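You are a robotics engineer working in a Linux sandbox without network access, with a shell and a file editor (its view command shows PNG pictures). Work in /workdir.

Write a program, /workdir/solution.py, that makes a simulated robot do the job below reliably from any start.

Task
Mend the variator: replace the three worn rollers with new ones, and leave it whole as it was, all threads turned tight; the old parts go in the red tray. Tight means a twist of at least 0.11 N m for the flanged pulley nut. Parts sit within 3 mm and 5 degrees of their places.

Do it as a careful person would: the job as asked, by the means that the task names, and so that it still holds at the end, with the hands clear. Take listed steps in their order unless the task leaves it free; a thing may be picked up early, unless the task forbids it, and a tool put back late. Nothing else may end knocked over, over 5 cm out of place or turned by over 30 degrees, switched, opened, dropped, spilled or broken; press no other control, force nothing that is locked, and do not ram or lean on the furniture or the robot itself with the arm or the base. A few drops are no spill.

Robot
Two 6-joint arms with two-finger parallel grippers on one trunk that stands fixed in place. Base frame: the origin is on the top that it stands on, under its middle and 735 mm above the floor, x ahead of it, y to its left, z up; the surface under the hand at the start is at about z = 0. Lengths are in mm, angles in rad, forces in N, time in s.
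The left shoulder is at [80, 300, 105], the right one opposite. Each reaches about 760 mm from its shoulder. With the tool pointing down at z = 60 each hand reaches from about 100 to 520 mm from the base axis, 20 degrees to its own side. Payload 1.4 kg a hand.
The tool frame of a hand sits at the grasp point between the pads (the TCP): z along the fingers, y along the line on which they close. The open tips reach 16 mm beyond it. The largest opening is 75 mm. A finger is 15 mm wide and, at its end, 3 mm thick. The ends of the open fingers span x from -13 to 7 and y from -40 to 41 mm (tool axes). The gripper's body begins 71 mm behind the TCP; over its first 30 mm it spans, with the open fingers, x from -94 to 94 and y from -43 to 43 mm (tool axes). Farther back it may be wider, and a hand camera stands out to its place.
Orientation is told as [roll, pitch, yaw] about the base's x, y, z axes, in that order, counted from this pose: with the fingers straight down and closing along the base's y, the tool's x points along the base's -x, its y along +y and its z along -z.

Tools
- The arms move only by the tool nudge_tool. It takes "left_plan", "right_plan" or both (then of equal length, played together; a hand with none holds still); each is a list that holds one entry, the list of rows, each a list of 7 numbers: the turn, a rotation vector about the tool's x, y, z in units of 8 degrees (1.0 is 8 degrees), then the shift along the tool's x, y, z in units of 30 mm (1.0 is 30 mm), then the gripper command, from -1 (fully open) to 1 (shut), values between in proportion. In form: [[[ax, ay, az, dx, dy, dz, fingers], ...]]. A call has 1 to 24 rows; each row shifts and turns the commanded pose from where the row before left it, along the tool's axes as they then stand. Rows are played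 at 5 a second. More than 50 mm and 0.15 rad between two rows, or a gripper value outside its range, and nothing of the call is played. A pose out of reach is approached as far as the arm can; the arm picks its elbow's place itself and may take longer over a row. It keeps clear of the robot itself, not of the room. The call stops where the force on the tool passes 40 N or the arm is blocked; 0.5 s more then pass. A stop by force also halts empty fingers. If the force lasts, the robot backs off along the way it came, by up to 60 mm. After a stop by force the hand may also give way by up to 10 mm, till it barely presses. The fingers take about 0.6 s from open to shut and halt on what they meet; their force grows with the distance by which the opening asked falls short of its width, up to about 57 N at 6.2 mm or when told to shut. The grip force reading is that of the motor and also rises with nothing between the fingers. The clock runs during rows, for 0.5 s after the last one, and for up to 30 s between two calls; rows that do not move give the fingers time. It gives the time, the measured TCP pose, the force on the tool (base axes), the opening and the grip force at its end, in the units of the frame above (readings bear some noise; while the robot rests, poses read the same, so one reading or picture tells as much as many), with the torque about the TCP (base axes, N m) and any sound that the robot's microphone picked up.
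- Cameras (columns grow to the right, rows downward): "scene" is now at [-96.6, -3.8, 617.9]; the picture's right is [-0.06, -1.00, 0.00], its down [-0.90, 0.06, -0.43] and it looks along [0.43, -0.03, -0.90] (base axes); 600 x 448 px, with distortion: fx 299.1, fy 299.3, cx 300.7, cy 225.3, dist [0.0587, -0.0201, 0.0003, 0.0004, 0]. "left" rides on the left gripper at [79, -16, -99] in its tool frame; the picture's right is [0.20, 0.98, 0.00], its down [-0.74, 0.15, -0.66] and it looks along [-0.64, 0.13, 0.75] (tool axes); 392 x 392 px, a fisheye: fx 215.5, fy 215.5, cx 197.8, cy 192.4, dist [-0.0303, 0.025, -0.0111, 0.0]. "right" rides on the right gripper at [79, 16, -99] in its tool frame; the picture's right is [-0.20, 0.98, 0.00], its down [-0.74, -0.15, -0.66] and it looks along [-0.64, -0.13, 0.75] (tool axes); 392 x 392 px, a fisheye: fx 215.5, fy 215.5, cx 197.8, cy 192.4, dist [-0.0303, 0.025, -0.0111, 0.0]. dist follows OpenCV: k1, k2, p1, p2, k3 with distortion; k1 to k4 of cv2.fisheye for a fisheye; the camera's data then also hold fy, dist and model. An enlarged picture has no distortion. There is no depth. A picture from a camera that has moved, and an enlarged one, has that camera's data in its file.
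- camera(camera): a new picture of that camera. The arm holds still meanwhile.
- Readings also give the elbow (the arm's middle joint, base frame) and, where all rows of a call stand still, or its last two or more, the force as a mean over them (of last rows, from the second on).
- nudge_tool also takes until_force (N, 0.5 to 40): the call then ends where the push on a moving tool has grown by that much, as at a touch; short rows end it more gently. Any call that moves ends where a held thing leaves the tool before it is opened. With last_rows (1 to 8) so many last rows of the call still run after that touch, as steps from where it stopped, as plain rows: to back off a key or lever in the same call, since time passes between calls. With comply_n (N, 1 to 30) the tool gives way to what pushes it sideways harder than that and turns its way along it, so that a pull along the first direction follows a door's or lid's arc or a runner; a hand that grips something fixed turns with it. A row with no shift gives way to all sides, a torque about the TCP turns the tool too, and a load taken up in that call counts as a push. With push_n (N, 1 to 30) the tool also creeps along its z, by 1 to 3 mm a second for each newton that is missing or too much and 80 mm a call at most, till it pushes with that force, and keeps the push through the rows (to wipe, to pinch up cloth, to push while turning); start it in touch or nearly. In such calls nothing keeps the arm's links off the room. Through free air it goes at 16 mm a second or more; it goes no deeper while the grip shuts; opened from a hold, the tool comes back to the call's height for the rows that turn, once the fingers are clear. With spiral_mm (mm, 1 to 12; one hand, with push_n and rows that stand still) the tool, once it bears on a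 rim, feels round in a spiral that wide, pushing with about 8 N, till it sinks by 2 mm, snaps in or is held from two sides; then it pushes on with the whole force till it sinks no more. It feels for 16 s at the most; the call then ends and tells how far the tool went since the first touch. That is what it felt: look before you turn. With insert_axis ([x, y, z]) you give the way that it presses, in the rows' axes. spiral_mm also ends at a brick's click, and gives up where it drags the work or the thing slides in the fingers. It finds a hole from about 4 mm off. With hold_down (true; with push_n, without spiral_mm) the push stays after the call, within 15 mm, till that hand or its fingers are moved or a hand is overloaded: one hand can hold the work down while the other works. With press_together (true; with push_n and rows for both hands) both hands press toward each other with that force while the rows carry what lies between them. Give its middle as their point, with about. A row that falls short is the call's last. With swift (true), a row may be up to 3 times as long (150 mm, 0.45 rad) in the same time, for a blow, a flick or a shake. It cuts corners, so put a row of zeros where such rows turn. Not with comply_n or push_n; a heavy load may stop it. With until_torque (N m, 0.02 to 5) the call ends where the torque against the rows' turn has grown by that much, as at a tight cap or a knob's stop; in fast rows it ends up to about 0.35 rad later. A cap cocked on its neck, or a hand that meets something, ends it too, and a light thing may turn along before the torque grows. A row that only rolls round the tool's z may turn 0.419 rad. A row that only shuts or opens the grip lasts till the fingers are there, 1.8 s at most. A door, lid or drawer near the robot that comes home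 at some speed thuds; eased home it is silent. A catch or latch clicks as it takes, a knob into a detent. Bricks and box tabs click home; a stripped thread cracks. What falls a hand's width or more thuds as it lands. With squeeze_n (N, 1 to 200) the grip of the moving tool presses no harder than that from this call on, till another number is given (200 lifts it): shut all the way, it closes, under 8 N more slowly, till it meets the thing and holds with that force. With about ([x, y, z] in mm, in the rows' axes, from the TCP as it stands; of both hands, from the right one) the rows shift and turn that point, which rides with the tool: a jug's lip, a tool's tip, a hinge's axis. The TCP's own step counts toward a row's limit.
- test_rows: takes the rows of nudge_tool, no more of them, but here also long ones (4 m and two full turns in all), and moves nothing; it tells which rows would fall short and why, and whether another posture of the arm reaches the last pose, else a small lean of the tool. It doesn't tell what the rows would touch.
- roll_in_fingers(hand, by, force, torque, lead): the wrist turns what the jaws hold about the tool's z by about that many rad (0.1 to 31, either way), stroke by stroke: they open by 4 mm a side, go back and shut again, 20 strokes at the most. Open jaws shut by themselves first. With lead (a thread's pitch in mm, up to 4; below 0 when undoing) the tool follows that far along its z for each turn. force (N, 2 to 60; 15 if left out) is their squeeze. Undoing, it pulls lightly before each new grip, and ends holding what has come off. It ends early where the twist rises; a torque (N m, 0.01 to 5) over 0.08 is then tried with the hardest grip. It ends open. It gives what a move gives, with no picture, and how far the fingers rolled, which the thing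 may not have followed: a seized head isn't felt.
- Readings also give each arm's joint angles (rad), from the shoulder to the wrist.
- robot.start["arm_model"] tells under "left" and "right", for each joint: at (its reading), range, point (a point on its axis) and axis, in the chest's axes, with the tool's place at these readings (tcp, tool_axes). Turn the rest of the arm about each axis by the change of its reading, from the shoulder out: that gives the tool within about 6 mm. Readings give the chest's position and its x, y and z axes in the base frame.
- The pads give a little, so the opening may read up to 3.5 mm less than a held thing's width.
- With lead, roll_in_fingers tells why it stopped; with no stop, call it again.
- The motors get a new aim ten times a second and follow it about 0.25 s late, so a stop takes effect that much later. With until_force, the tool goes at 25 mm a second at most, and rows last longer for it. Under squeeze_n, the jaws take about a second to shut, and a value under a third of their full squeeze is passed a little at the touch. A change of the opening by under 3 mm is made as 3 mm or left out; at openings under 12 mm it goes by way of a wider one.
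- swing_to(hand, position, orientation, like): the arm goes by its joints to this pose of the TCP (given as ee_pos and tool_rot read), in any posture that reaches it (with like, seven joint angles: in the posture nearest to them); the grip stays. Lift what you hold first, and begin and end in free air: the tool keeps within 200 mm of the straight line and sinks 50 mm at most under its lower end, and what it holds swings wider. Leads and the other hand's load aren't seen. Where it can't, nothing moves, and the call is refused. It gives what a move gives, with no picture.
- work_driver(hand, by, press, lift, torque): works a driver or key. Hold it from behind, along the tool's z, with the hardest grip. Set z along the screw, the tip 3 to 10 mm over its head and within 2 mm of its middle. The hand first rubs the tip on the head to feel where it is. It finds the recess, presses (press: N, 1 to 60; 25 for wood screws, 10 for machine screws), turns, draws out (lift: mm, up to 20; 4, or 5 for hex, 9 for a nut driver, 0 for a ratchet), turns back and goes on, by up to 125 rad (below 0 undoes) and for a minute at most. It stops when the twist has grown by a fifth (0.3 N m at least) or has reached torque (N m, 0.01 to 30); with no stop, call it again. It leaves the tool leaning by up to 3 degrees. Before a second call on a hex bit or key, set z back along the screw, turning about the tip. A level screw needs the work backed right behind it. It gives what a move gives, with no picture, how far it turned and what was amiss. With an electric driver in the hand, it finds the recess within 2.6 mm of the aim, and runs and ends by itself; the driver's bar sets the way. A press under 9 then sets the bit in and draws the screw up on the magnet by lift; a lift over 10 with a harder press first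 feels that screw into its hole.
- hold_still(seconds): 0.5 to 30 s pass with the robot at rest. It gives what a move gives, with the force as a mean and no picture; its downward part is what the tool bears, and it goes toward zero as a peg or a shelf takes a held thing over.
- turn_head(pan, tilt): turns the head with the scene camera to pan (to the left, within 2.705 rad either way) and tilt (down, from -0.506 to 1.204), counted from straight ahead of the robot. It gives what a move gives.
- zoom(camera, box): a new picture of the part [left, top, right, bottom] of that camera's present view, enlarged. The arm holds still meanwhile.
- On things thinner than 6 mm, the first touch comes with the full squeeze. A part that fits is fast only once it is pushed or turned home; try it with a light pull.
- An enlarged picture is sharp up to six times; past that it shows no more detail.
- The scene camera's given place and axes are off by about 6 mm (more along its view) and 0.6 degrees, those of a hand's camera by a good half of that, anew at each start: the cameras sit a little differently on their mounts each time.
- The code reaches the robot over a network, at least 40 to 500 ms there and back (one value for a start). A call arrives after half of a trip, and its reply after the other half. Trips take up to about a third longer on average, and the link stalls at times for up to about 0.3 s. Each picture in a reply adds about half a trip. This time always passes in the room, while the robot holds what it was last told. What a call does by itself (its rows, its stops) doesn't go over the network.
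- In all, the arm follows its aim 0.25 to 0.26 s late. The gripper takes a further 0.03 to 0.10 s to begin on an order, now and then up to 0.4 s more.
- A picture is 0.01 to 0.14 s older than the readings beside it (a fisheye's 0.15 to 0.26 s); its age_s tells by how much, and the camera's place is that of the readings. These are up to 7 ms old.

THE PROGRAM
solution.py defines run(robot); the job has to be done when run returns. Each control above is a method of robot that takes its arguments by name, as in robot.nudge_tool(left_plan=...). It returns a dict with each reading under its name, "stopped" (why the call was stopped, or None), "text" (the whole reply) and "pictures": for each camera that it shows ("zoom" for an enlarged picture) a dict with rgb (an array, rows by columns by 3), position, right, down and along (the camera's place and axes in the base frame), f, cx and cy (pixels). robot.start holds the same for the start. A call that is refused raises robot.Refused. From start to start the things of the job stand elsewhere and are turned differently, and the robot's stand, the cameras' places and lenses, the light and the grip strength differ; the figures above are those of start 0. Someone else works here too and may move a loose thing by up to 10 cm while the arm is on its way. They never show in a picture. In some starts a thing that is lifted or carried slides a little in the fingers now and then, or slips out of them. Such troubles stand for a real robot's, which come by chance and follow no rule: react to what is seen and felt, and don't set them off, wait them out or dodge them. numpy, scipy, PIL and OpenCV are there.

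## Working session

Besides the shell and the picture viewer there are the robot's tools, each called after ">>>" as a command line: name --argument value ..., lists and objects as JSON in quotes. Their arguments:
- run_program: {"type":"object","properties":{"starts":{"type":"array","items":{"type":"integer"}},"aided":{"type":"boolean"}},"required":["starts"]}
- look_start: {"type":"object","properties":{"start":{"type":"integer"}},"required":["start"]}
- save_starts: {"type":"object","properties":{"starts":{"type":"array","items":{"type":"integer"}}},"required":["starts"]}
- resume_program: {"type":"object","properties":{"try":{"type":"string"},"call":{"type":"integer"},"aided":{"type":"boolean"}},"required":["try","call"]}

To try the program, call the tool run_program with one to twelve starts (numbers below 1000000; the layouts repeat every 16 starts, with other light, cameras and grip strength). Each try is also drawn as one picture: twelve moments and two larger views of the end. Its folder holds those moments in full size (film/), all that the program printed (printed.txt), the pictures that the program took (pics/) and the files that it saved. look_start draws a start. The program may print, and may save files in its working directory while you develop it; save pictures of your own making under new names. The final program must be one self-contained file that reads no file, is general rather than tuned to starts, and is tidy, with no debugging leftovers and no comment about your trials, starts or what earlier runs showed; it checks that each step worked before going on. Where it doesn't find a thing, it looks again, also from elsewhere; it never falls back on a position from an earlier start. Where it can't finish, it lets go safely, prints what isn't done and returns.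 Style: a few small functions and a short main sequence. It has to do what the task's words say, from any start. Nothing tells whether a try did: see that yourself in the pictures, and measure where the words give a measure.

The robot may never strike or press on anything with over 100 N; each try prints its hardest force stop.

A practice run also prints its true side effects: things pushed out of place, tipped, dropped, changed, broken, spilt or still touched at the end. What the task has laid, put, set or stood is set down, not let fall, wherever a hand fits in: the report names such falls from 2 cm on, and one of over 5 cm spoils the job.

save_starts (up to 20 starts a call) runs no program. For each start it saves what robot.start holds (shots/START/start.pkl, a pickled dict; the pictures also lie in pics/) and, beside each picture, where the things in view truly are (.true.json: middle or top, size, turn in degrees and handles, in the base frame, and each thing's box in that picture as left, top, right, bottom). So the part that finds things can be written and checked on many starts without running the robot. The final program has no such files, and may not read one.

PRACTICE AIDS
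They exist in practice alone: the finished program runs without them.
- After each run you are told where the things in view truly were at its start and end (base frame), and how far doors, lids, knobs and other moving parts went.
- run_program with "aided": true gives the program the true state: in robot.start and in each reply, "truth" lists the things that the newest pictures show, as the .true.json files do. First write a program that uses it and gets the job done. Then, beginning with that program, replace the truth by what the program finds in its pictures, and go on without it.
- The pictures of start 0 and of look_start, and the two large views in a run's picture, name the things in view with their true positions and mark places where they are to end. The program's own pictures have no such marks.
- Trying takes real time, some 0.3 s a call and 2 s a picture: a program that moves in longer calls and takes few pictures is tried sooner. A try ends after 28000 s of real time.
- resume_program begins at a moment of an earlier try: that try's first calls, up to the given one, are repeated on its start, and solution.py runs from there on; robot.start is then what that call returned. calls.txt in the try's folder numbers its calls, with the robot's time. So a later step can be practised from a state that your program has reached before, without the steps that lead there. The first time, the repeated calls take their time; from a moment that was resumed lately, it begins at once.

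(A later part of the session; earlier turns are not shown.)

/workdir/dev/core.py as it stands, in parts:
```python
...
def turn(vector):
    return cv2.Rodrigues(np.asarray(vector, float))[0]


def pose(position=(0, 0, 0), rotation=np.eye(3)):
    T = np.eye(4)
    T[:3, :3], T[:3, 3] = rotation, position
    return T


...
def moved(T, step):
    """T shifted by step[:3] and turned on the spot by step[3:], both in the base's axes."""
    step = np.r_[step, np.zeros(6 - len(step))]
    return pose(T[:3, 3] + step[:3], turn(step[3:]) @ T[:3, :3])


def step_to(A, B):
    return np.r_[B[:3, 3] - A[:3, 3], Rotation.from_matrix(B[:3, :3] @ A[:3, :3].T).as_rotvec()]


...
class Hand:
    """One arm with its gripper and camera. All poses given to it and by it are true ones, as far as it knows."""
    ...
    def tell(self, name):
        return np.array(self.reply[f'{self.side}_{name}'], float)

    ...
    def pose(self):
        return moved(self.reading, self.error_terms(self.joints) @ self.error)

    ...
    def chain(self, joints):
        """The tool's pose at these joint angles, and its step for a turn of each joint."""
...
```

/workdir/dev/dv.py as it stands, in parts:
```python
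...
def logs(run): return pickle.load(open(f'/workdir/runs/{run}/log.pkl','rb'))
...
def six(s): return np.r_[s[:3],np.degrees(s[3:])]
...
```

```bash
cd /workdir; wc runs/012_start1/dbg.txt; grep -v '^      #' runs/012_start1/dbg.txt | cut -c1-170 | sed -n 1,400p | grep -v 'grip_nut\|turn_nut' | head -230
```

```text
  470  6107 35829 runs/012_start1/dbg.txt
> take_off_nut #3
    sight #6 met 0.89 jump [11.15  9.17 -1.18  5.85 -1.08  0.28]
    sight #8 met 0.92 jump [-0.63  0.77 -1.53  0.17  0.6  -0.27]
    sight #10 met 0.97 jump [ 0.72  3.62 -0.87  0.85  0.01  0.18]
> see_nut #12
    sight #13 met 0.99 jump [ 0.5   0.81 -0.06 -0.    0.05  0.01]
    locate #14 met 0.67 at [223.3   25.22 100.83] z [0.01 0.01 1.  ] yaw -0.7 shift [-0.14 -0.31 -0.17 -0.2   0.81 29.28]
  see_nut = [223.3   25.22 100.83] z [0.01 0.01 1.  ]
    go  (0.8,) miss [-0.24  0.43  0.61 -0.17 -0.24 -0.12]
> see_nut #19
    sight #20 met 0.94 jump [-0.23 -0.45 -0.48 -0.07 -0.07 -0.18]
    locate #21 met 0.70 at [223.62  25.79 101.41] z [-0.01 -0.01  1.  ] yaw -29.6 shift [ 0.18  0.27  0.05  0.46 -0.63  0.39]
  see_nut = [223.62  25.79 101.41] z [-0.01 -0.01  1.  ]
    go  (0.8,) miss [-0.58  0.05 -0.22 -0.04 -0.06 -0.02]
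    go  (0.8,) miss [ 0.37 -0.03  0.18 -0.18 -0.1   0.22]
    go  (0.8,) miss [ 0.01 -0.06  0.86 -0.02 -0.12 -0.2 ]
    go  (0.8,) miss [ 0.14 -0.4   0.41  0.01  0.12 -0.01]
> see_nut #49
    sight #50 met 0.95 jump [-0.2  -0.28 -0.29 -0.12  0.05 -0.1 ]
    locate #51 met 0.68 at [223.72  25.83 103.7 ] z [-0.01 -0.01  1.  ] yaw 30.6 shift [ 0.28  0.31 -0.21  0.14 -0.78 60.57]
  see_nut = [223.72  25.83 103.7 ] z [-0.01 -0.01  1.  ]
    go  (0.8,) miss [ 0.46  0.25 -0.55  0.11  0.19  0.13]
    go  (0.8,) miss [ 0.08 -0.67  0.88 -0.21 -0.04  0.29]
    go  (0.8,) miss [ 0.76 -1.25  0.16 -0.11 -0.14 -0.26]
    go  (0.8,) miss [-0.32  0.39 -0.58 -0.   -0.07 -0.37]
> see_nut #81
    sight #82 met 0.95 jump [-0.49 -0.31 -0.06  0.01  0.04 -0.11]
    locate #83 met 0.68 at [223.7   25.83 106.25] z [-0.01 -0.01  1.  ] yaw -29.7 shift [ 0.26  0.31  0.05  0.36 -0.69  0.28]
  see_nut = [223.7   25.83 106.25] z [-0.01 -0.01  1.  ]
    go  (0.8,) miss [-0.15  0.48 -0.31 -0.05  0.21  0.03]
    go  (0.8,) miss [-0.14 -0.01 -0.98  0.06  0.01 -0.01]
    go  (0.8,) miss [ 0.82 -0.98 -0.32 -0.18  0.03 -0.18]
    go  (0.8,) miss [ 0.63 -1.38 -0.1  -0.2  -0.2   0.05]
    locate #122 met 0.48 at [223.81  27.24 132.4 ] z [ 0.   -0.02  1.  ] yaw 31.8 shift [ 0.71  0.32  0.06  1.18 -0.16  1.02]
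> park #122
    go  (2,) miss [-0.04 -0.12 -0.32  0.01  0.04  0.01]
    go {'pace': 4}  miss [ 0.88  0.09 -0.21  0.01  0.04  0.01]
> take_off_plate #129
    sight #132 met 0.96 jump [ 0.49  0.56  0.17 -0.07  0.04  0.15]
    go  (0.6,) miss [ 0.15  0.33 -0.23 -0.07  0.26 -0.01]
    sight #137 met 0.94 jump [ 0.84  0.11 -0.23 -0.01 -0.02  0.05]
    go  (0.6,) miss [ 1.24 -1.68  0.7  -0.18 -0.24 -0.16]
> park #144
    go  (2,) miss [-0.03 -0.55 -0.6  -0.38 -0.06 -0.04]
    go {'pace': 4}  miss [ 0.52  0.69 -1.96  0.39  0.13  0.07]
> take_out_worn_rollers #151
> read_channels #151
> find_posts #153
  find_posts = 1.04
  = {'new': array([ 90., 210., 330.]), 'worn': array([150., 270., 390.]), 'none': array([], dtype=float64)}
    sight #157 met 0.93 jump [-2.12 -5.46 -4.24 -1.28  0.11 -1.23]
    sight #159 met 0.95 jump [-1.36  0.29 -0.77 -0.34 -0.44 -0.03]
    sight #161 met 0.90 jump [-0.49  0.14  1.05  0.22  0.36  0.32]
> over_channel #162
    sight #165 met 0.96 jump [ 0.22 -0.68 -1.11 -0.13 -0.06 -0.02]
    go  (0.5,) miss [-0.24  0.18  0.11 -0.12  0.01 -0.2 ]
    sight #170 met 0.96 jump [-0.69  0.44 -0.01  0.03  0.    0.03]
    go  (0.5,) miss [-0.35  0.   -0.04  0.04 -0.1   0.12]
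    go {'pace': 4} (0.7,) miss [ 0.34 -0.06  0.09 -0.    0.19  0.  ]
> drop_in_tray #176
    go {'pace': 25}  miss [-0.41  0.2  -0.81 -0.09 -0.07  0.52]
    go   miss [ 1.29  0.01  1.06  0.2  -0.33 -0.11]
> over_channel #183
    sight #185 met 0.94 jump [ 0.38  0.1   0.69  0.1  -0.17  0.01]
    go  (0.5,) miss [-0.02 -0.15  0.15  0.1   0.03 -0.12]
    sight #187 met 0.87 jump [ 0.61 -0.31 -0.23 -0.08 -0.01 -0.13]
    go  (0.5,) miss [-0.09  0.93  0.22  0.01 -0.21 -0.01]
    go {'pace': 4} (0.7,) miss [ 1.55  1.55  1.13  0.41 -0.22  0.09]
> drop_in_tray #199
    go {'pace': 25}  miss [ 0.56 -1.33  0.03 -0.06  0.23  0.13]
    go   miss [ 0.07 -0.37 -0.16  0.08 -0.26  0.01]
> over_channel #206
    sight #208 met 0.89 jump [ 2.48 -1.04  0.18  0.07  0.18 -0.09]
    go  (0.5,) miss [ 0.4   0.39 -1.4  -0.04 -0.05  0.01]
    sight #214 met 0.87 jump [-0.2   0.38 -0.29 -0.02  0.05  0.09]
    go  (0.5,) miss [ 0.28  0.12 -0.5  -0.1   0.06  0.26]
    go {'pace': 4} (0.7,) miss [-0.23 -0.51 -2.36 -0.09  0.08  0.1 ]
> drop_in_tray #222
    go {'pace': 25}  miss [ 0.14  0.07 -1.47 -0.33  0.08  0.12]
    go   miss [ 0.14  0.12  0.4   0.35 -0.14  0.01]
> read_channels #228
> find_posts #230
  find_posts = 1.03
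  = {'new': array([ 89., 209., 329.]), 'worn': array([], dtype=float64), 'none': array([149., 269., 389.])}
> put_in_new_rollers #230
> read_channels #230
> find_posts #231
  find_posts = 1.03
  = {'new': array([ 89., 209., 329.]), 'worn': array([], dtype=float64), 'none': array([149., 269., 389.])}
> inspect_roller #232
  inspect_roller = [324.38  64.6    5.58] z [ 1.   -0.01 -0.03]
> pick_roller #234
> roller_grips #234
    locate #238 met 0.88 at [322.72  64.51   7.66] z [1.   0.03 0.03] yaw 91.4 shift [-1.66 -0.09  2.08  0.01 -3.83  1.98]
    go  (0.8,) miss [-0.26 -0.66 -0.19 -0.01 -0.1   0.27]
    locate #240 met 1.00 at [321.33  64.57   7.99] z [ 1.   -0.01 -0.01] yaw 89.7 shift [-1.39  0.06  0.33 -0.98  2.3  -1.78]
    go  (0.8,) miss [-1.11  1.05  0.21  0.18  0.26 -0.22]
    locate #248 met 1.00 at [321.16  67.31  31.82] z [-1.    0.    0.01] yaw 89.9 shift [-0.09  1.09  0.45 -0.45  0.42  0.1 ]
> seat_roller #248
> over_channel #248
    sight #250 met 0.81 jump [ 2.11  0.44 -0.57  0.12  0.31  0.24]
    go  (0.5,) miss [-0.09 -0.08 -0.23 -0.1   0.12 -0.05]
    sight #256 met 0.80 jump [ 0.56 -0.45  0.58 -0.    0.04 -0.  ]
    go  (0.5,) miss [-0.33 -0.06 -0.38  0.    0.04  0.09]
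    go {'pace': 2.5}  miss [ 0.21  0.69 -0.5   0.06  0.04  0.04]
> read_channels #262
> find_posts #264
  find_posts = 1.03
  = {'new': array([ 89., 149., 209., 329.]), 'worn': array([], dtype=float64), 'none': array([269., 389.])}
> inspect_roller #265
  inspect_roller = [150.84 163.85  19.48] z [ 0.44 -0.9   0.01]
> pick_roller #267
> roller_grips #267
    locate #271 met 0.83 at [148.19 166.26  22.74] z [ 0.47 -0.88 -0.07] yaw 28.2 shift [-2.65  2.41  3.26  4.19  1.88  2.4 ]
    go  (0.8,) miss [ 0.54 -0.2  -0.29  0.03  0.34  0.13]
    locate #275 met 1.00 at [147.61 164.81  23.8 ] z [ 0.43 -0.9   0.  ] yaw 25.3 shift [-0.58 -1.45  1.06 -3.64 -2.15 -2.9 ]
    go  (0.8,) miss [-0.32  0.58  0.08  0.13 -0.17 -0.2 ]
    locate #279 met 0.91 at [147.09 164.38  47.45] z [ 0.43 -0.9   0.01] yaw -154.5 shift [-0.09 -0.14 -0.99 -0.29 -0.07  0.12]
> seat_roller #279
> over_channel #279
    sight #282 met 0.95 jump [1.01 1.1  0.63 0.05 0.21 0.16]
    go  (0.5,) miss [ 0.94 -0.39  0.6  -0.16 -0.03  0.13]
    sight #288 met 0.94 jump [ 0.64 -0.03  0.75 -0.1   0.14 -0.03]
    go  (0.5,) miss [ 0.25  0.08  0.46 -0.11  0.03  0.1 ]
    go {'pace': 2.5}  miss [-0.17 -0.22 -0.11  0.11  0.05 -0.01]
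> read_channels #294
> find_posts #296
  find_posts = 1.03
  = {'new': array([ 89., 149., 209., 269., 329.]), 'worn': array([], dtype=float64), 'none': array([389.])}
> inspect_roller #297
  inspect_roller = [103.23  84.78  10.83] z [ 0.06 -1.   -0.02]
> pick_roller #299
> roller_grips #299
   !! locate the left camera does not show the part where it should be
> put_in_new_rollers #303
> read_channels #303
> find_posts #306
  find_posts = 1.03
  = {'new': array([ 89., 149., 209., 269., 329.]), 'worn': array([], dtype=float64), 'none': array([389.])}
> inspect_roller #307
  inspect_roller = [125.44  24.21  10.03] z [ 0.12 -0.99 -0.02]
> pick_roller #309
> roller_grips #309
    locate #316 met 1.00 at [124.68  25.39   9.18] z [ 0.13 -0.99 -0.01] yaw 7.4 shift [-0.76  1.18 -0.85 -0.72 -0.81  0.53]
    go  (0.8,) miss [-0.44 -0.1  -0.09  0.01  0.11  0.01]
    locate #319 met 1.00 at [124.62  26.92  10.56] z [ 0.13 -0.99 -0.01] yaw 7.3 shift [-0.05  1.53  1.38  0.28 -1.06 -0.07]
    go  (0.8,) miss [ 0.47  0.05 -1.67 -0.17  0.09 -0.01]
    locate #327 met 1.00 at [127.18  27.99  24.93] z [ 0.13 -0.99 -0.01] yaw -172.5 shift [ 0.91  0.34 -0.41  0.42 -0.36  0.23]
> seat_roller #327
> over_channel #327
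    sight #329 met 0.88 jump [-2.1   0.72  0.21 -0.28 -1.08  0.2 ]
    go  (0.5,) miss [-0.13 -0.26 -0.42 -0.22 -0.03  0.05]
    sight #335 met 0.88 jump [ 0.36 -0.09  0.05  0.05 -0.2   0.03]
    go  (0.5,) miss [-0.73 -0.66  0.19 -0.25  0.21 -0.13]
    go {'pace': 2.5}  miss [-0.19 -0.84 -9.43 -0.85  0.61  0.1 ]
> read_channels #343
> find_posts #345
  find_posts = 0.89
  = {'new': array([ 81., 141., 201., 261., 321.]), 'worn': array([], dtype=float64), 'none': array([381.])}
```

View /workdir/runs/012_start1/film.png

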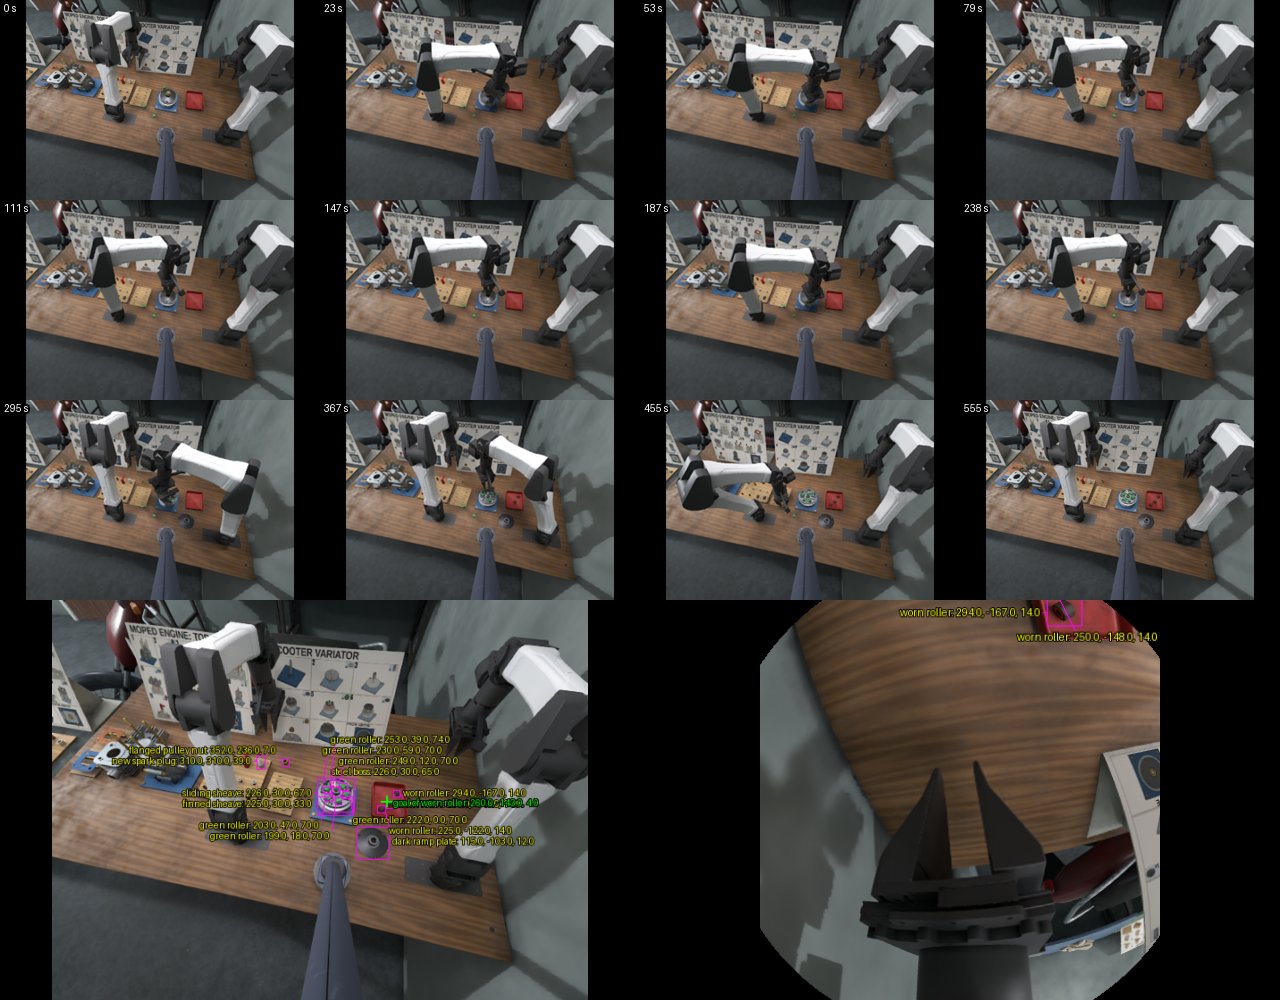

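```bash
cd /workdir; sed -n '/inspect_roller #297/,$p' runs/012_start1/dbg.txt | cut -c1-190; sed -n '/take_off_plate #129/,/park #144/p' runs/012_start1/dbg.txt | cut -c1-190;  sed -n '/over_channel #183/,/drop_in_tray #222/p' runs/012_start1/dbg.txt | cut -c1-190
```

```text
> inspect_roller #297
      #298 t488 l tip[114.2  95.7 139. ] rpy[ -0.2   0.3 -77.8] F[ 0.  2. -1.] Tz0.0 w22.2  18  
  inspect_roller = [103.23  84.78  10.83] z [ 0.06 -1.   -0.02]
> pick_roller #299
> roller_grips #299
      #301 t490 l tip[114.5  95.4 139.2] rpy[  0.    0.1 -77.8] F[ 1. -1.  0.] Tz0.04 w28.2  1  
      #302 t495 l tip[101.6  85.   50.8] rpy[   0.2   -0.2 -176.7] F[-0. -1.  1.] Tz-0.01 w28.2  24  
   !! locate the left camera does not show the part where it should be
> put_in_new_rollers #303
> read_channels #303
      #304 t501 l tip[361.5 271.3 140. ] rpy[ -0.2   1.1 -22.3] F[-4. -0. -3.] Tz-0.02 w28.2  24  
      #305 t503 l tip[398.2 295.4  94. ] rpy[ 0.1  1.2 -0.3] F[ 3. -0.  0.] Tz-0.06 w28.2  7  
> find_posts #306
  find_posts = 1.03
  = {'new': array([ 89., 149., 209., 269., 329.]), 'worn': array([], dtype=float64), 'none': array([389.])}
> inspect_roller #307
      #308 t508 l tip[146.4  33.6 139.5] rpy[  0.3  -0.1 -76.1] F[-1.  3. -1.] Tz-0.04 w28.2  18  
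  inspect_roller = [125.44  24.21  10.03] z [ 0.12 -0.99 -0.02]
> pick_roller #309
> roller_grips #309
      #312 t513 l tip[400.1 292.6  93.7] rpy[-0.6  0.8 -0.5] F[ 3. -0.  1.] Tz-0.06 w28.2  18  
      #314 t514 r tip[ 397.1 -295.2  103.6] rpy[0.4 1.9 0.3] F[ 2.  0. -0.] Tz0.0 w29.1  1  
      #315 t519 r tip[125.4  23.8  50.3] rpy[ 0.1 -6.4  6.8] F[1. 0. 2.] Tz0.02 w29.1  21  
    locate #316 met 1.00 at [124.68  25.39   9.18] z [ 0.13 -0.99 -0.01] yaw 7.4 shift [-0.76  1.18 -0.85 -0.72 -0.81  0.53]
      #317 t521 r tip[124.7  25.8  27.9] rpy[-0.  -6.1  7.4] F[ 0. -0.  1.] Tz0.03 w29.1  4  
      #318 t522 r tip[125.   25.5  26.8] rpy[-0.  -6.1  7.4] F[-1. -1.  2.] Tz-0.05 w29.1  2  
    go  (0.8,) miss [-0.44 -0.1  -0.09  0.01  0.11  0.01]
    locate #319 met 1.00 at [124.62  26.92  10.56] z [ 0.13 -0.99 -0.01] yaw 7.3 shift [-0.05  1.53  1.38  0.28 -1.06 -0.07]
      #320 t523 r tip[123.1  26.5  15.3] rpy[-0.1 -5.5  7.4] F[0. 0. 4.] Tz-0.02 w29.1  3  
      #321 t524 r tip[123.5  26.3  14.3] rpy[-0.2 -6.   7.5] F[-1.  1.  6.] Tz-0.04 w29.1  2  
      #322 t525 r tip[123.8  26.5  14. ] rpy[-0.1 -6.   7.4] F[-1.  2.  7.] Tz-0.07 w29.1  2  
      #323 t526 r tip[124.   26.8  13.7] rpy[ 0.2 -6.1  7.4] F[-0.  0.  8.] Tz-0.06 w29.1  2  
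      #324 t527 r tip[124.   26.9  13.7] rpy[ 0.2 -6.1  7.4] F[-2.  0.  7.] Tz-0.05 w29.1  2  
    go  (0.8,) miss [ 0.47  0.05 -1.67 -0.17  0.09 -0.01]
      #325 t529 r tip[123.   25.4  12.6] rpy[-0.1 -5.7  7.4] F[-2. -0.  7.] Tz-0.12 w14.3  1 {'squeeze_n': 30} 
      #326 t530 r tip[124.5  27.4  27.3] rpy[ 0.1 -5.8  7.3] F[-1.  0. -2.] Tz0.0 w14.2  5  
    locate #327 met 1.00 at [127.18  27.99  24.93] z [ 0.13 -0.99 -0.01] yaw -172.5 shift [ 0.91  0.34 -0.41  0.42 -0.36  0.23]
> seat_roller #327
> over_channel #327
      #328 t534 r tip[253.2  41.  107.5] rpy[ 0.1 -1.1 28.8] F[-1. -1. -1.] Tz0.02 w14.2  14  
    sight #329 met 0.88 jump [-2.1   0.72  0.21 -0.28 -1.08  0.2 ]
      #330 t535 r tip[249.1  39.1  92.3] rpy[ 0.1 -0.  29. ] F[1. 3. 1.] Tz-0.02 w14.2  3  
      #331 t536 r tip[247.9  38.1  92.1] rpy[-0.   0.3 28.7] F[2. 4. 1.] Tz0.02 w14.2  2  
      #332 t537 r tip[248.   38.6  92.1] rpy[-0.   0.2 28.8] F[ 0. -1. -0.] Tz0.0 w14.2  2  
      #333 t538 r tip[248.5  40.   93.7] rpy[ 0.2 -0.2 28.9] F[ 1.  2. -1.] Tz-0.03 w14.2  2  
      #334 t539 r tip[248.2  39.1  93.6] rpy[ 0.2 -0.1 28.8] F[ 2.  3. -0.] Tz0.02 w14.2  2  
    go  (0.5,) miss [-0.13 -0.26 -0.42 -0.22 -0.03  0.05]
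    sight #335 met 0.88 jump [ 0.36 -0.09  0.05  0.05 -0.2   0.03]
      #336 t541 r tip[247.8  38.5  84.6] rpy[-0.   0.2 28.9] F[3. 5. 1.] Tz-0.02 w14.2  3  
      #337 t542 r tip[247.9  38.4  84.5] rpy[-0.   0.2 28.8] F[1. 3. 1.] Tz0.0 w14.2  2  
      #338 t543 r tip[247.6  38.4  84.5] rpy[-0.   0.3 28.8] F[-1. -2. -2.] Tz-0.01 w14.2  2  
      #339 t544 r tip[249.2  40.3  84.3] rpy[ 0.3 -0.4 28.8] F[2. 2. 1.] Tz-0.02 w14.2  2  
      #340 t545 r tip[248.9  39.6  84.5] rpy[ 0.1 -0.3 28.9] F[-0.  0. -1.] Tz-0.01 w14.2  2  
    go  (0.5,) miss [-0.73 -0.66  0.19 -0.25  0.21 -0.13]
      #341 t547 r tip[248.5  39.9  82.6] rpy[ 0.5 -0.9 28.7] F[2. 4. 4.] Tz0.02 w14.2  6  
    go {'pace': 2.5}  miss [-0.19 -0.84 -9.43 -0.85  0.61  0.1 ]
      #342 t548 r tip[248.6  39.7  82.8] rpy[ 0.5 -0.9 28.7] F[-0.  0. -1.] Tz0.0 w22.2  1  
      #343 t550 r tip[253.6  42.4 106.2] rpy[ 1.4 -1.6 28.5] F[-1. -1. -2.] Tz-0.03 w22.2  7  
> read_channels #343
      #344 t555 r tip[ 396.7 -298.2  106.2] rpy[ 0.7  1.7 -0.1] F[-1.  0.  0.] Tz0.0 w22.2  18  
> find_posts #345
  find_posts = 0.89
  = {'new': array([ 81., 141., 201., 261., 321.]), 'worn': array([], dtype=float64), 'none': array([381.])}
> take_off_plate #129
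      #130 t251 l tip[344.3 240.9  31.3] rpy[ -0.1   0.4 -11.6] F[ 0.  1. -1.] Tz0.01 w44.3  1  
      #131 t255 l tip[224.4  25.1 126.3] rpy[-0.4 -0.1 20.9] F[ 1. -2.  1.] Tz-0.02 w44.3  17  
    sight #132 met 0.96 jump [ 0.49  0.56  0.17 -0.07  0.04  0.15]
      #133 t256 l tip[223.9  25.5 102.1] rpy[ 0.2  0.  20.9] F[ 2. -0.  1.] Tz0.0 w44.3  4  
      #134 t257 l tip[222.8  26.1 103. ] rpy[ 0.3 -0.1 21.4] F[ 1. -3.  1.] Tz-0.03 w44.3  2  
      #135 t258 l tip[224.   25.2 103.9] rpy[-0.2  0.  21. ] F[ 0.  0. -1.] Tz0.01 w44.3  2  
      #136 t259 l tip[223.4  25.2 103.7] rpy[-0.  -0.3 21. ] F[ 0.  0. -0.] Tz-0.01 w44.3  2  
    go  (0.6,) miss [ 0.15  0.33 -0.23 -0.07  0.26 -0.01]
    sight #137 met 0.94 jump [ 0.84  0.11 -0.23 -0.01 -0.02  0.05]
      #138 t261 l tip[224.1  25.8  91.8] rpy[-0.2 -0.1 20.9] F[ 0. -1.  1.] Tz-0.03 w44.3  3  
      #139 t262 l tip[221.9  25.8  91. ] rpy[ 0.2  0.3 20.6] F[-2.  2. -2.] Tz-0.02 w44.3  2  
      #140 t263 l tip[224.   25.1  91.7] rpy[ 0.1  0.1 20.9] F[ 0.  0. -0.] Tz-0.04 w44.3  2  
      #141 t264 l tip[223.3  24.5  92. ] rpy[-0.3 -0.  21. ] F[ 2. -3.  1.] Tz0.01 w44.3  2  
      #142 t265 l tip[222.1  27.3  90.8] rpy[ 0.3  0.2 21.1] F[-1.  1. -2.] Tz0.03 w44.3  2  
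    go  (0.6,) miss [ 1.24 -1.68  0.7  -0.18 -0.24 -0.16]
      #143 t267 l tip[222.3  27.1  90.6] rpy[ 0.2  0.2 21.1] F[-0.  1.  1.] Tz-0.01 w27.5  1 {'squeeze_n': 40} 
      #144 t270 l tip[222.7  27.1 119.4] rpy[ 0.4  0.2 21. ] F[-1.  1. -2.] Tz-0.03 w27.5  10  
> park #144
> over_channel #183
      #184 t337 r tip[224.   -9.7 105. ] rpy[-0.1 -0.4 89.2] F[1. 1. 1.] Tz-0.01 w22.2  16  
    sight #185 met 0.94 jump [ 0.38  0.1   0.69  0.1  -0.17  0.01]
      #186 t339 r tip[223.3  -3.9  91.9] rpy[-0.   0.1 89.7] F[-0. -2.  1.] Tz0.01 w22.2  3  
    go  (0.5,) miss [-0.02 -0.15  0.15  0.1   0.03 -0.12]
    sight #187 met 0.87 jump [ 0.61 -0.31 -0.23 -0.08 -0.01 -0.13]
      #188 t340 r tip[223.5  -4.6  83.7] rpy[-0.   0.1 89.6] F[2. 4. 1.] Tz0.0 w22.2  3  
      #189 t341 r tip[222.7  -4.4  82.6] rpy[ 0.1  0.2 89.6] F[ 0. -1.  0.] Tz-0.04 w22.2  2  
      #190 t342 r tip[224.4  -3.7  84.1] rpy[-0.  -0.1 89.5] F[-2. -2. -1.] Tz-0.03 w22.2  2  
      #191 t343 r tip[222.4  -3.7  83.2] rpy[-0.   0.  89.5] F[ 0. -0. -0.] Tz0.07 w22.2  2  
      #192 t344 r tip[223.3  -4.9  83.3] rpy[ 0.2  0.  89.6] F[-1. -3. -2.] Tz-0.07 w22.2  2  
    go  (0.5,) miss [-0.09  0.93  0.22  0.01 -0.21 -0.01]
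      #193 t346 r tip[222.6  -3.   71.5] rpy[-0.3  0.  89.7] F[2. 0. 1.] Tz0.02 w22.2  4  
      #194 t347 r tip[223.1  -5.5  71.8] rpy[ 0.   0.4 89.5] F[-1. -0. -0.] Tz-0.04 w22.2  2  
      #195 t348 r tip[223.1  -1.6  72.5] rpy[ 0.1 -0.4 89.9] F[-1. -2. -1.] Tz0.02 w22.2  2  
      #196 t349 r tip[224.   -2.8  72.6] rpy[ 0.  -0.3 89.6] F[1. 3. 2.] Tz0.02 w22.2  2  
      #197 t350 r tip[221.6  -5.6  70.9] rpy[ 0.2  0.4 89.5] F[-0.  1.  0.] Tz-0.01 w22.2  2  
    go {'pace': 4} (0.7,) miss [ 1.55  1.55  1.13  0.41 -0.22  0.09]
      #198 t351 r tip[222.7  -6.   70.9] rpy[-0.   0.5 89.5] F[-0.  1. -0.] Tz-0.02 w14.2  1 {'squeeze_n': 30} 
      #199 t353 r tip[222.1 -10.7 101.9] rpy[-0.   0.3 89.5] F[ 0.  1. -2.] Tz-0.05 w14.2  7  
> drop_in_tray #199
      #200 t356 r tip[ 264.  -150.4  125.6] rpy[ 0.   0.1 36.7] F[2. 2. 1.] Tz-0.02 w14.2  15  
      #202 t358 r tip[ 288.5 -171.6   52. ] rpy[-0.1 -0.2 28.9] F[-1.  1. -0.] Tz-0.03 w14.2  5  
    go {'pace': 25}  miss [ 0.56 -1.33  0.03 -0.06  0.23  0.13]
      #203 t360 r tip[ 288.9 -172.7   17.2] rpy[ 0.1  0.3 29. ] F[-0.  0.  1.] Tz-0.01 w14.2  6  
    go   miss [ 0.07 -0.37 -0.16  0.08 -0.26  0.01]
      #204 t361 r tip[ 288.9 -172.8   17.2] rpy[ 0.1  0.3 29. ] F[-0.  1.  1.] Tz-0.04 w26.2  1  
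      #205 t362 r tip[ 288.9 -173.3   55.7] rpy[ 0.2  0.2 29. ] F[-1. -0. -2.] Tz0.04 w26.2  4  
      #206 t363 r tip[ 289.3 -173.2   56.9] rpy[ 0.2  0.2 29. ] F[-0. -0. -2.] Tz-0.06 w22.2  1  
> over_channel #206
      #207 t367 r tip[254.4  42.6 104.8] rpy[ 0.5 -1.2 29.5] F[-1. -2. -1.] Tz0.0 w22.2  15  
    sight #208 met 0.89 jump [ 2.48 -1.04  0.18  0.07  0.18 -0.09]
      #209 t368 r tip[249.8  39.5  87.8] rpy[-0.2  0.5 29.6] F[ 3.  3. -0.] Tz0.02 w22.2  3  
      #210 t370 r tip[249.1  39.7  93.4] rpy[ 0.1  0.  29.6] F[2. 3. 0.] Tz0.02 w22.2  2  
      #211 t370 r tip[249.2  41.1  91.8] rpy[ 0.2 -0.2 29.6] F[1. 1. 1.] Tz0.01 w22.2  2  
      #212 t372 r tip[249.4  40.9  91.9] rpy[-0.  -0.3 29.7] F[ 0.  1. -0.] Tz-0.01 w22.2  2  
      #213 t372 r tip[248.7  39.7  93.4] rpy[ 0.1  0.  29.6] F[-0. -0. -0.] Tz0.0 w22.2  2  
    go  (0.5,) miss [ 0.4   0.39 -1.4  -0.04 -0.05  0.01]
    sight #214 met 0.87 jump [-0.2   0.38 -0.29 -0.02  0.05  0.09]
      #215 t374 r tip[248.8  40.   84. ] rpy[ 0.1 -0.1 29.3] F[1. 3. 1.] Tz0.02 w22.2  3  
    go  (0.5,) miss [ 0.28  0.12 -0.5  -0.1   0.06  0.26]
      #216 t376 r tip[249.1  39.6  71. ] rpy[-0.1  0.  29.7] F[1. 2. 0.] Tz-0.01 w22.2  5  
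      #217 t377 r tip[248.3  40.1  75. ] rpy[-0.1  0.  29.7] F[-1. -2. -1.] Tz0.0 w22.2  2  
      #218 t378 r tip[249.8  41.4  72.2] rpy[ 0.2 -0.3 29.4] F[0. 2. 0.] Tz0.0 w22.2  2  
      #219 t379 r tip[248.2  39.5  70.6] rpy[-0.1  0.2 29.8] F[2. 4. 2.] Tz-0.01 w22.2  2  
      #220 t380 r tip[249.3  40.6  74.4] rpy[ 0.  -0.1 29.5] F[-3. -3. -1.] Tz-0.02 w22.2  2  
    go {'pace': 4} (0.7,) miss [-0.23 -0.51 -2.36 -0.09  0.08  0.1 ]
      #221 t381 r tip[249.8  41.1  74.6] rpy[ 0.2 -0.3 29.4] F[1. 3. 3.] Tz0.01 w14.1  1 {'squeeze_n': 30} 
      #222 t383 r tip[253.2  44.2 103.6] rpy[ 0.5 -0.7 29.4] F[-3. -2. -2.] Tz0.01 w14.1  7  
> drop_in_tray #222
```

```bash
cd /workdir; cat > dev/t19.py <<'E'
from dv import *
import sys
from scipy.optimize import least_squares
run=sys.argv[1]; side=sys.argv[2]
L=logs(run)
class R: start=L[0][2]
h=Hand(R,side)
def ik(T,q):
    for _ in range(8):
        at,J=h.chain(q); q=q+np.linalg.lstsq(J,step_to(at,T),rcond=None)[0]
    return q
calls=[]
for i,(n,kw,r) in enumerate(L):
    if n=='nudge_tool' and side+'_plan' in kw:
        h.reply=r; calls.append((i,np.array(kw[side+'_plan'][0]),h.joints,h.reading,h.tell('ft_force'),r['stopped']))
def aims(T0):
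    T=T0; out=[]
    for i,rows,q,P,F,st in calls:
        a=[]
        for w in rows:
            T=T@pose(w[3:6]*30,turn(w[:3]*np.radians(8))); a.append(T)
        out.append(a)
    return out
def resid(x):
    A=aims(moved(h.home,x)); return np.array([step_to(c[3],a[-1]) for c,a in zip(calls,A)])
x=least_squares(lambda x:((lambda r:(r-[0,0,r[:,2].mean(),0,0,0])*[1,1,1,200,200,200])(resid(x))).ravel(),np.zeros(6),loss='soft_l1',x_scale=[1,1,1,.003,.003,.003]).x
print('initial aim',six(x),moved(h.home,x)[:3,3]); r=resid(x); print('mean',six(r.mean(0)),'std',six(r.std(0)))
print('fk err',np.std([six(step_to(h.chain(c[2])[0],c[3])) for c in calls],0))
A=aims(moved(h.home,x)); D=[]
pa,pq=None,None
for c,a in zip(calls,A):
    qa=ik(a[-1],c[2]); q=ik(c[3],c[2])
    if pa is not None: D.append((c[0],len(c[1]),np.degrees(qa-pa),np.degrees(q-pq),np.degrees(qa-q),c[4],np.degrees(q)))
    pa,pq=qa,q
pickle.dump(D,open(f'/tmp/D_{side}.pkl','wb'))
lo,hi=int(sys.argv[3]),int(sys.argv[4])
for d in D:
    if lo<=d[0]<=hi: print(d[0],d[1],'daim',d[2],'dq',d[3],'lag',d[4])
E
cd dev; python3 t19.py 012_start1 right 183 222
```

```text
initial aim [-0.05 -0.2   5.64 -0.15  0.01  0.04] [ 396.95 -296.2   126.34]
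mean [ 0.    0.01  4.98 -0.01  0.02  0.  ] std [1.03 1.03 4.32 0.46 0.36 0.22]
fk err [0.29 0.28 0.28 0.06 0.06 0.06]
183 1 daim [-0.  0. -0.  0.  0. -0.] dq [-0.02  0.01 -0.01  0.   -0.12 -0.02] lag [ 0.15 -0.79 -1.41  1.49  0.17  0.16]
184 16 daim [ 24.76  20.33 -34.29  14.91  -0.58 -25.86] dq [ 24.73  18.68 -34.35  15.04  -0.4  -25.56] lag [ 0.18  0.86 -1.34  1.36 -0.01 -0.14]
186 3 daim [ 0.67  1.47  1.12 -2.04 -0.02  0.45] dq [ 0.62  1.63  0.92 -1.94  0.06  0.09] lag [ 0.23  0.69 -1.14  1.26 -0.08  0.21]
188 3 daim [ 0.05 -1.03  2.09 -2.04 -0.1   0.05] dq [-0.01 -0.24  2.11 -1.98 -0.05 -0.01] lag [ 0.29 -0.1  -1.16  1.2  -0.13  0.26]
189 2 daim [ 0.05  0.36 -0.33 -0.04 -0.04  0.05] dq [ 0.09  0.15  0.06 -0.05 -0.05  0.09] lag [ 0.24  0.11 -1.56  1.21 -0.13  0.22]
190 2 daim [-0.19 -0.37 -0.49  0.01  0.01 -0.16] dq [-0.2   0.05 -0.45  0.14 -0.   -0.08] lag [ 0.25 -0.31 -1.59  1.08 -0.12  0.14]
191 2 daim [ 0.27 -0.21  0.89 -0.11  0.04  0.17] dq [ 0.29 -0.16  0.44 -0.23  0.03  0.23] lag [ 0.24 -0.36 -1.14  1.2  -0.11  0.09]
192 2 daim [-0.25  0.12 -0.48  0.39 -0.05 -0.41] dq [-0.29 -0.06  0.07  0.1  -0.21 -0.34] lag [ 0.27 -0.18 -1.69  1.49  0.05  0.02]
193 4 daim [ 0.31  0.99  2.78 -2.93  0.49  0.44] dq [ 0.44  0.2   2.37 -2.81  0.47  0.33] lag [ 0.14  0.61 -1.28  1.37  0.06  0.14]
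194 2 daim [-0.42  0.02 -0.59  0.61 -0.54 -0.42] dq [-0.32  0.08 -0.09  0.53 -0.13 -0.09] lag [ 0.04  0.55 -1.77  1.45 -0.34 -0.19]
195 2 daim [ 0.13 -0.34 -0.09 -0.63 -0.11 -0.05] dq [ 0.1   0.06 -0.38 -0.36 -0.42 -0.29] lag [ 0.07  0.15 -1.48  1.18 -0.04  0.06]
196 2 daim [-0.16 -0.54  0.8   0.27  0.5   0.44] dq [-0.17 -0.14  0.19 -0.05  0.13  0.12] lag [ 0.08 -0.25 -0.87  1.5   0.33  0.39]
197 2 daim [0.23 0.05 0.13 0.25 0.1  0.08] dq [0.19 0.01 0.51 0.25 0.13 0.29] lag [ 0.12 -0.21 -1.25  1.5   0.3   0.17]
198 1 daim [ 0.  0. -0.  0.  0.  0.] dq [-0.04  0.04 -0.04  0.    0.26 -0.04] lag [ 0.16 -0.25 -1.21  1.5   0.04  0.22]
199 7 daim [-0.57 -1.45 -6.22  6.77 -0.   -0.69] dq [-0.29 -1.4  -5.13  6.3  -0.06 -0.28] lag [-0.12 -0.3  -2.3   1.98  0.1  -0.19]
200 15 daim [-27.28 -16.78  16.81   0.03   0.11  26.15] dq [-27.38 -16.77  15.68   0.92   0.13  25.5 ] lag [-0.03 -0.32 -1.18  1.08  0.08  0.46]
202 5 daim [ -7.19   3.65  13.76 -16.5    0.05   0.48] dq [ -6.91   2.92  13.48 -16.7    0.13   0.88] lag [-0.3   0.41 -0.89  1.28  0.    0.06]
203 6 daim [-0.26  2.2   5.71 -7.65 -0.36 -0.67] dq [-0.25  2.65  5.21 -7.34 -0.12 -0.36] lag [-0.32 -0.04 -0.39  0.97 -0.24 -0.24]
204 1 daim [0. 0. 0. 0. 0. 0.] dq [-0.02 -0.01  0.01 -0.   -0.   -0.02] lag [-0.3  -0.03 -0.41  0.97 -0.24 -0.23]
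205 4 daim [-0.02 -3.19 -7.43  9.4  -0.   -0.02] dq [-0.19 -2.46 -6.22  8.62 -0.18 -0.19] lag [-0.13 -0.76 -1.62  1.75 -0.06 -0.05]
206 1 daim [ 0. -0.  0.  0.  0.  0.] dq [-0.02  0.03 -0.32  0.28 -0.   -0.02] lag [-0.11 -0.8  -1.3   1.47 -0.06 -0.03]
207 15 daim [ 28.48  30.61 -52.29  21.97   0.63  28.04] dq [ 28.34  28.66 -51.7   21.59   0.51  27.86] lag [ 0.03  1.16 -1.89  1.85  0.05  0.14]
209 3 daim [ 0.82 -1.77  4.49 -2.88  0.07  0.64] dq [ 0.62 -0.12  4.4  -2.49 -0.01  0.47] lag [ 0.22 -0.49 -1.8   1.46  0.13  0.31]
210 2 daim [ 0.13 -0.45 -0.85  0.54  0.06  0.12] dq [ 0.08 -0.62 -0.35  0.38 -0.02  0.08] lag [ 0.27 -0.32 -2.31  1.62  0.2   0.35]
211 2 daim [ 0.04  0.29  0.86 -0.63  0.05  0.04] dq [ 0.09 -0.02  0.36 -0.6   0.01  0.09] lag [ 0.23 -0.01 -1.8   1.58  0.25  0.3 ]
212 2 daim [-0.16  0.39 -0.72  0.65  0.04 -0.18] dq [ 0.07  0.01 -0.05  0.05  0.26 -0.04] lag [ 0.    0.37 -2.47  2.18  0.04  0.17]
213 2 daim [-0.11  0.34 -0.13  0.19 -0.43  0.  ] dq [-0.13 -0.04 -0.23  0.52 -0.26 -0.01] lag [ 0.02  0.74 -2.37  1.86 -0.14  0.17]
215 3 daim [-0.03 -1.25  3.47 -2.88  0.4   0.2 ] dq [-0.05 -0.5   2.88 -2.53  0.09  0.29] lag [ 0.05 -0.01 -1.78  1.5   0.18  0.09]
216 5 daim [ 0.03 -0.06  2.95 -2.72  0.   -0.54] dq [ 0.   -0.03  3.03 -2.82  0.09 -0.4 ] lag [ 0.08 -0.04 -1.85  1.6   0.09 -0.05]
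217 2 daim [-0.04  0.2  -0.93  0.58 -0.39  0.38] dq [ 0.1   0.02 -0.92  0.87 -0.05  0.1 ] lag [-0.07  0.14 -1.87  1.31 -0.26  0.23]
218 2 daim [-0.1   0.05  1.21 -0.98 -0.05  0.01] dq [-0.16 -0.03  0.63 -0.98 -0.12  0.18] lag [-0.    0.22 -1.29  1.31 -0.19  0.06]
219 2 daim [ 0.14  0.21  0.02  0.6   0.23 -0.4 ] dq [ 0.1   0.02  0.43  0.1   0.03 -0.3 ] lag [ 0.03  0.41 -1.69  1.81  0.01 -0.04]
220 2 daim [-0.16  0.17 -0.98  0.15  0.08  0.36] dq [-0.07  0.08 -1.04  0.65  0.04  0.22] lag [-0.06  0.5  -1.63  1.31  0.05  0.1 ]
221 1 daim [ 0. -0.  0.  0.  0.  0.] dq [-0.02 -0.15  0.17 -0.27  0.01  0.09] lag [-0.04  0.66 -1.8   1.59  0.04  0.02]
222 7 daim [ -0.41   2.14 -10.37   7.48  -0.32  -0.69] dq [-0.27  1.87 -9.74  7.41 -0.16 -0.28] lag [-0.18  0.93 -2.44  1.67 -0.12 -0.39]
```

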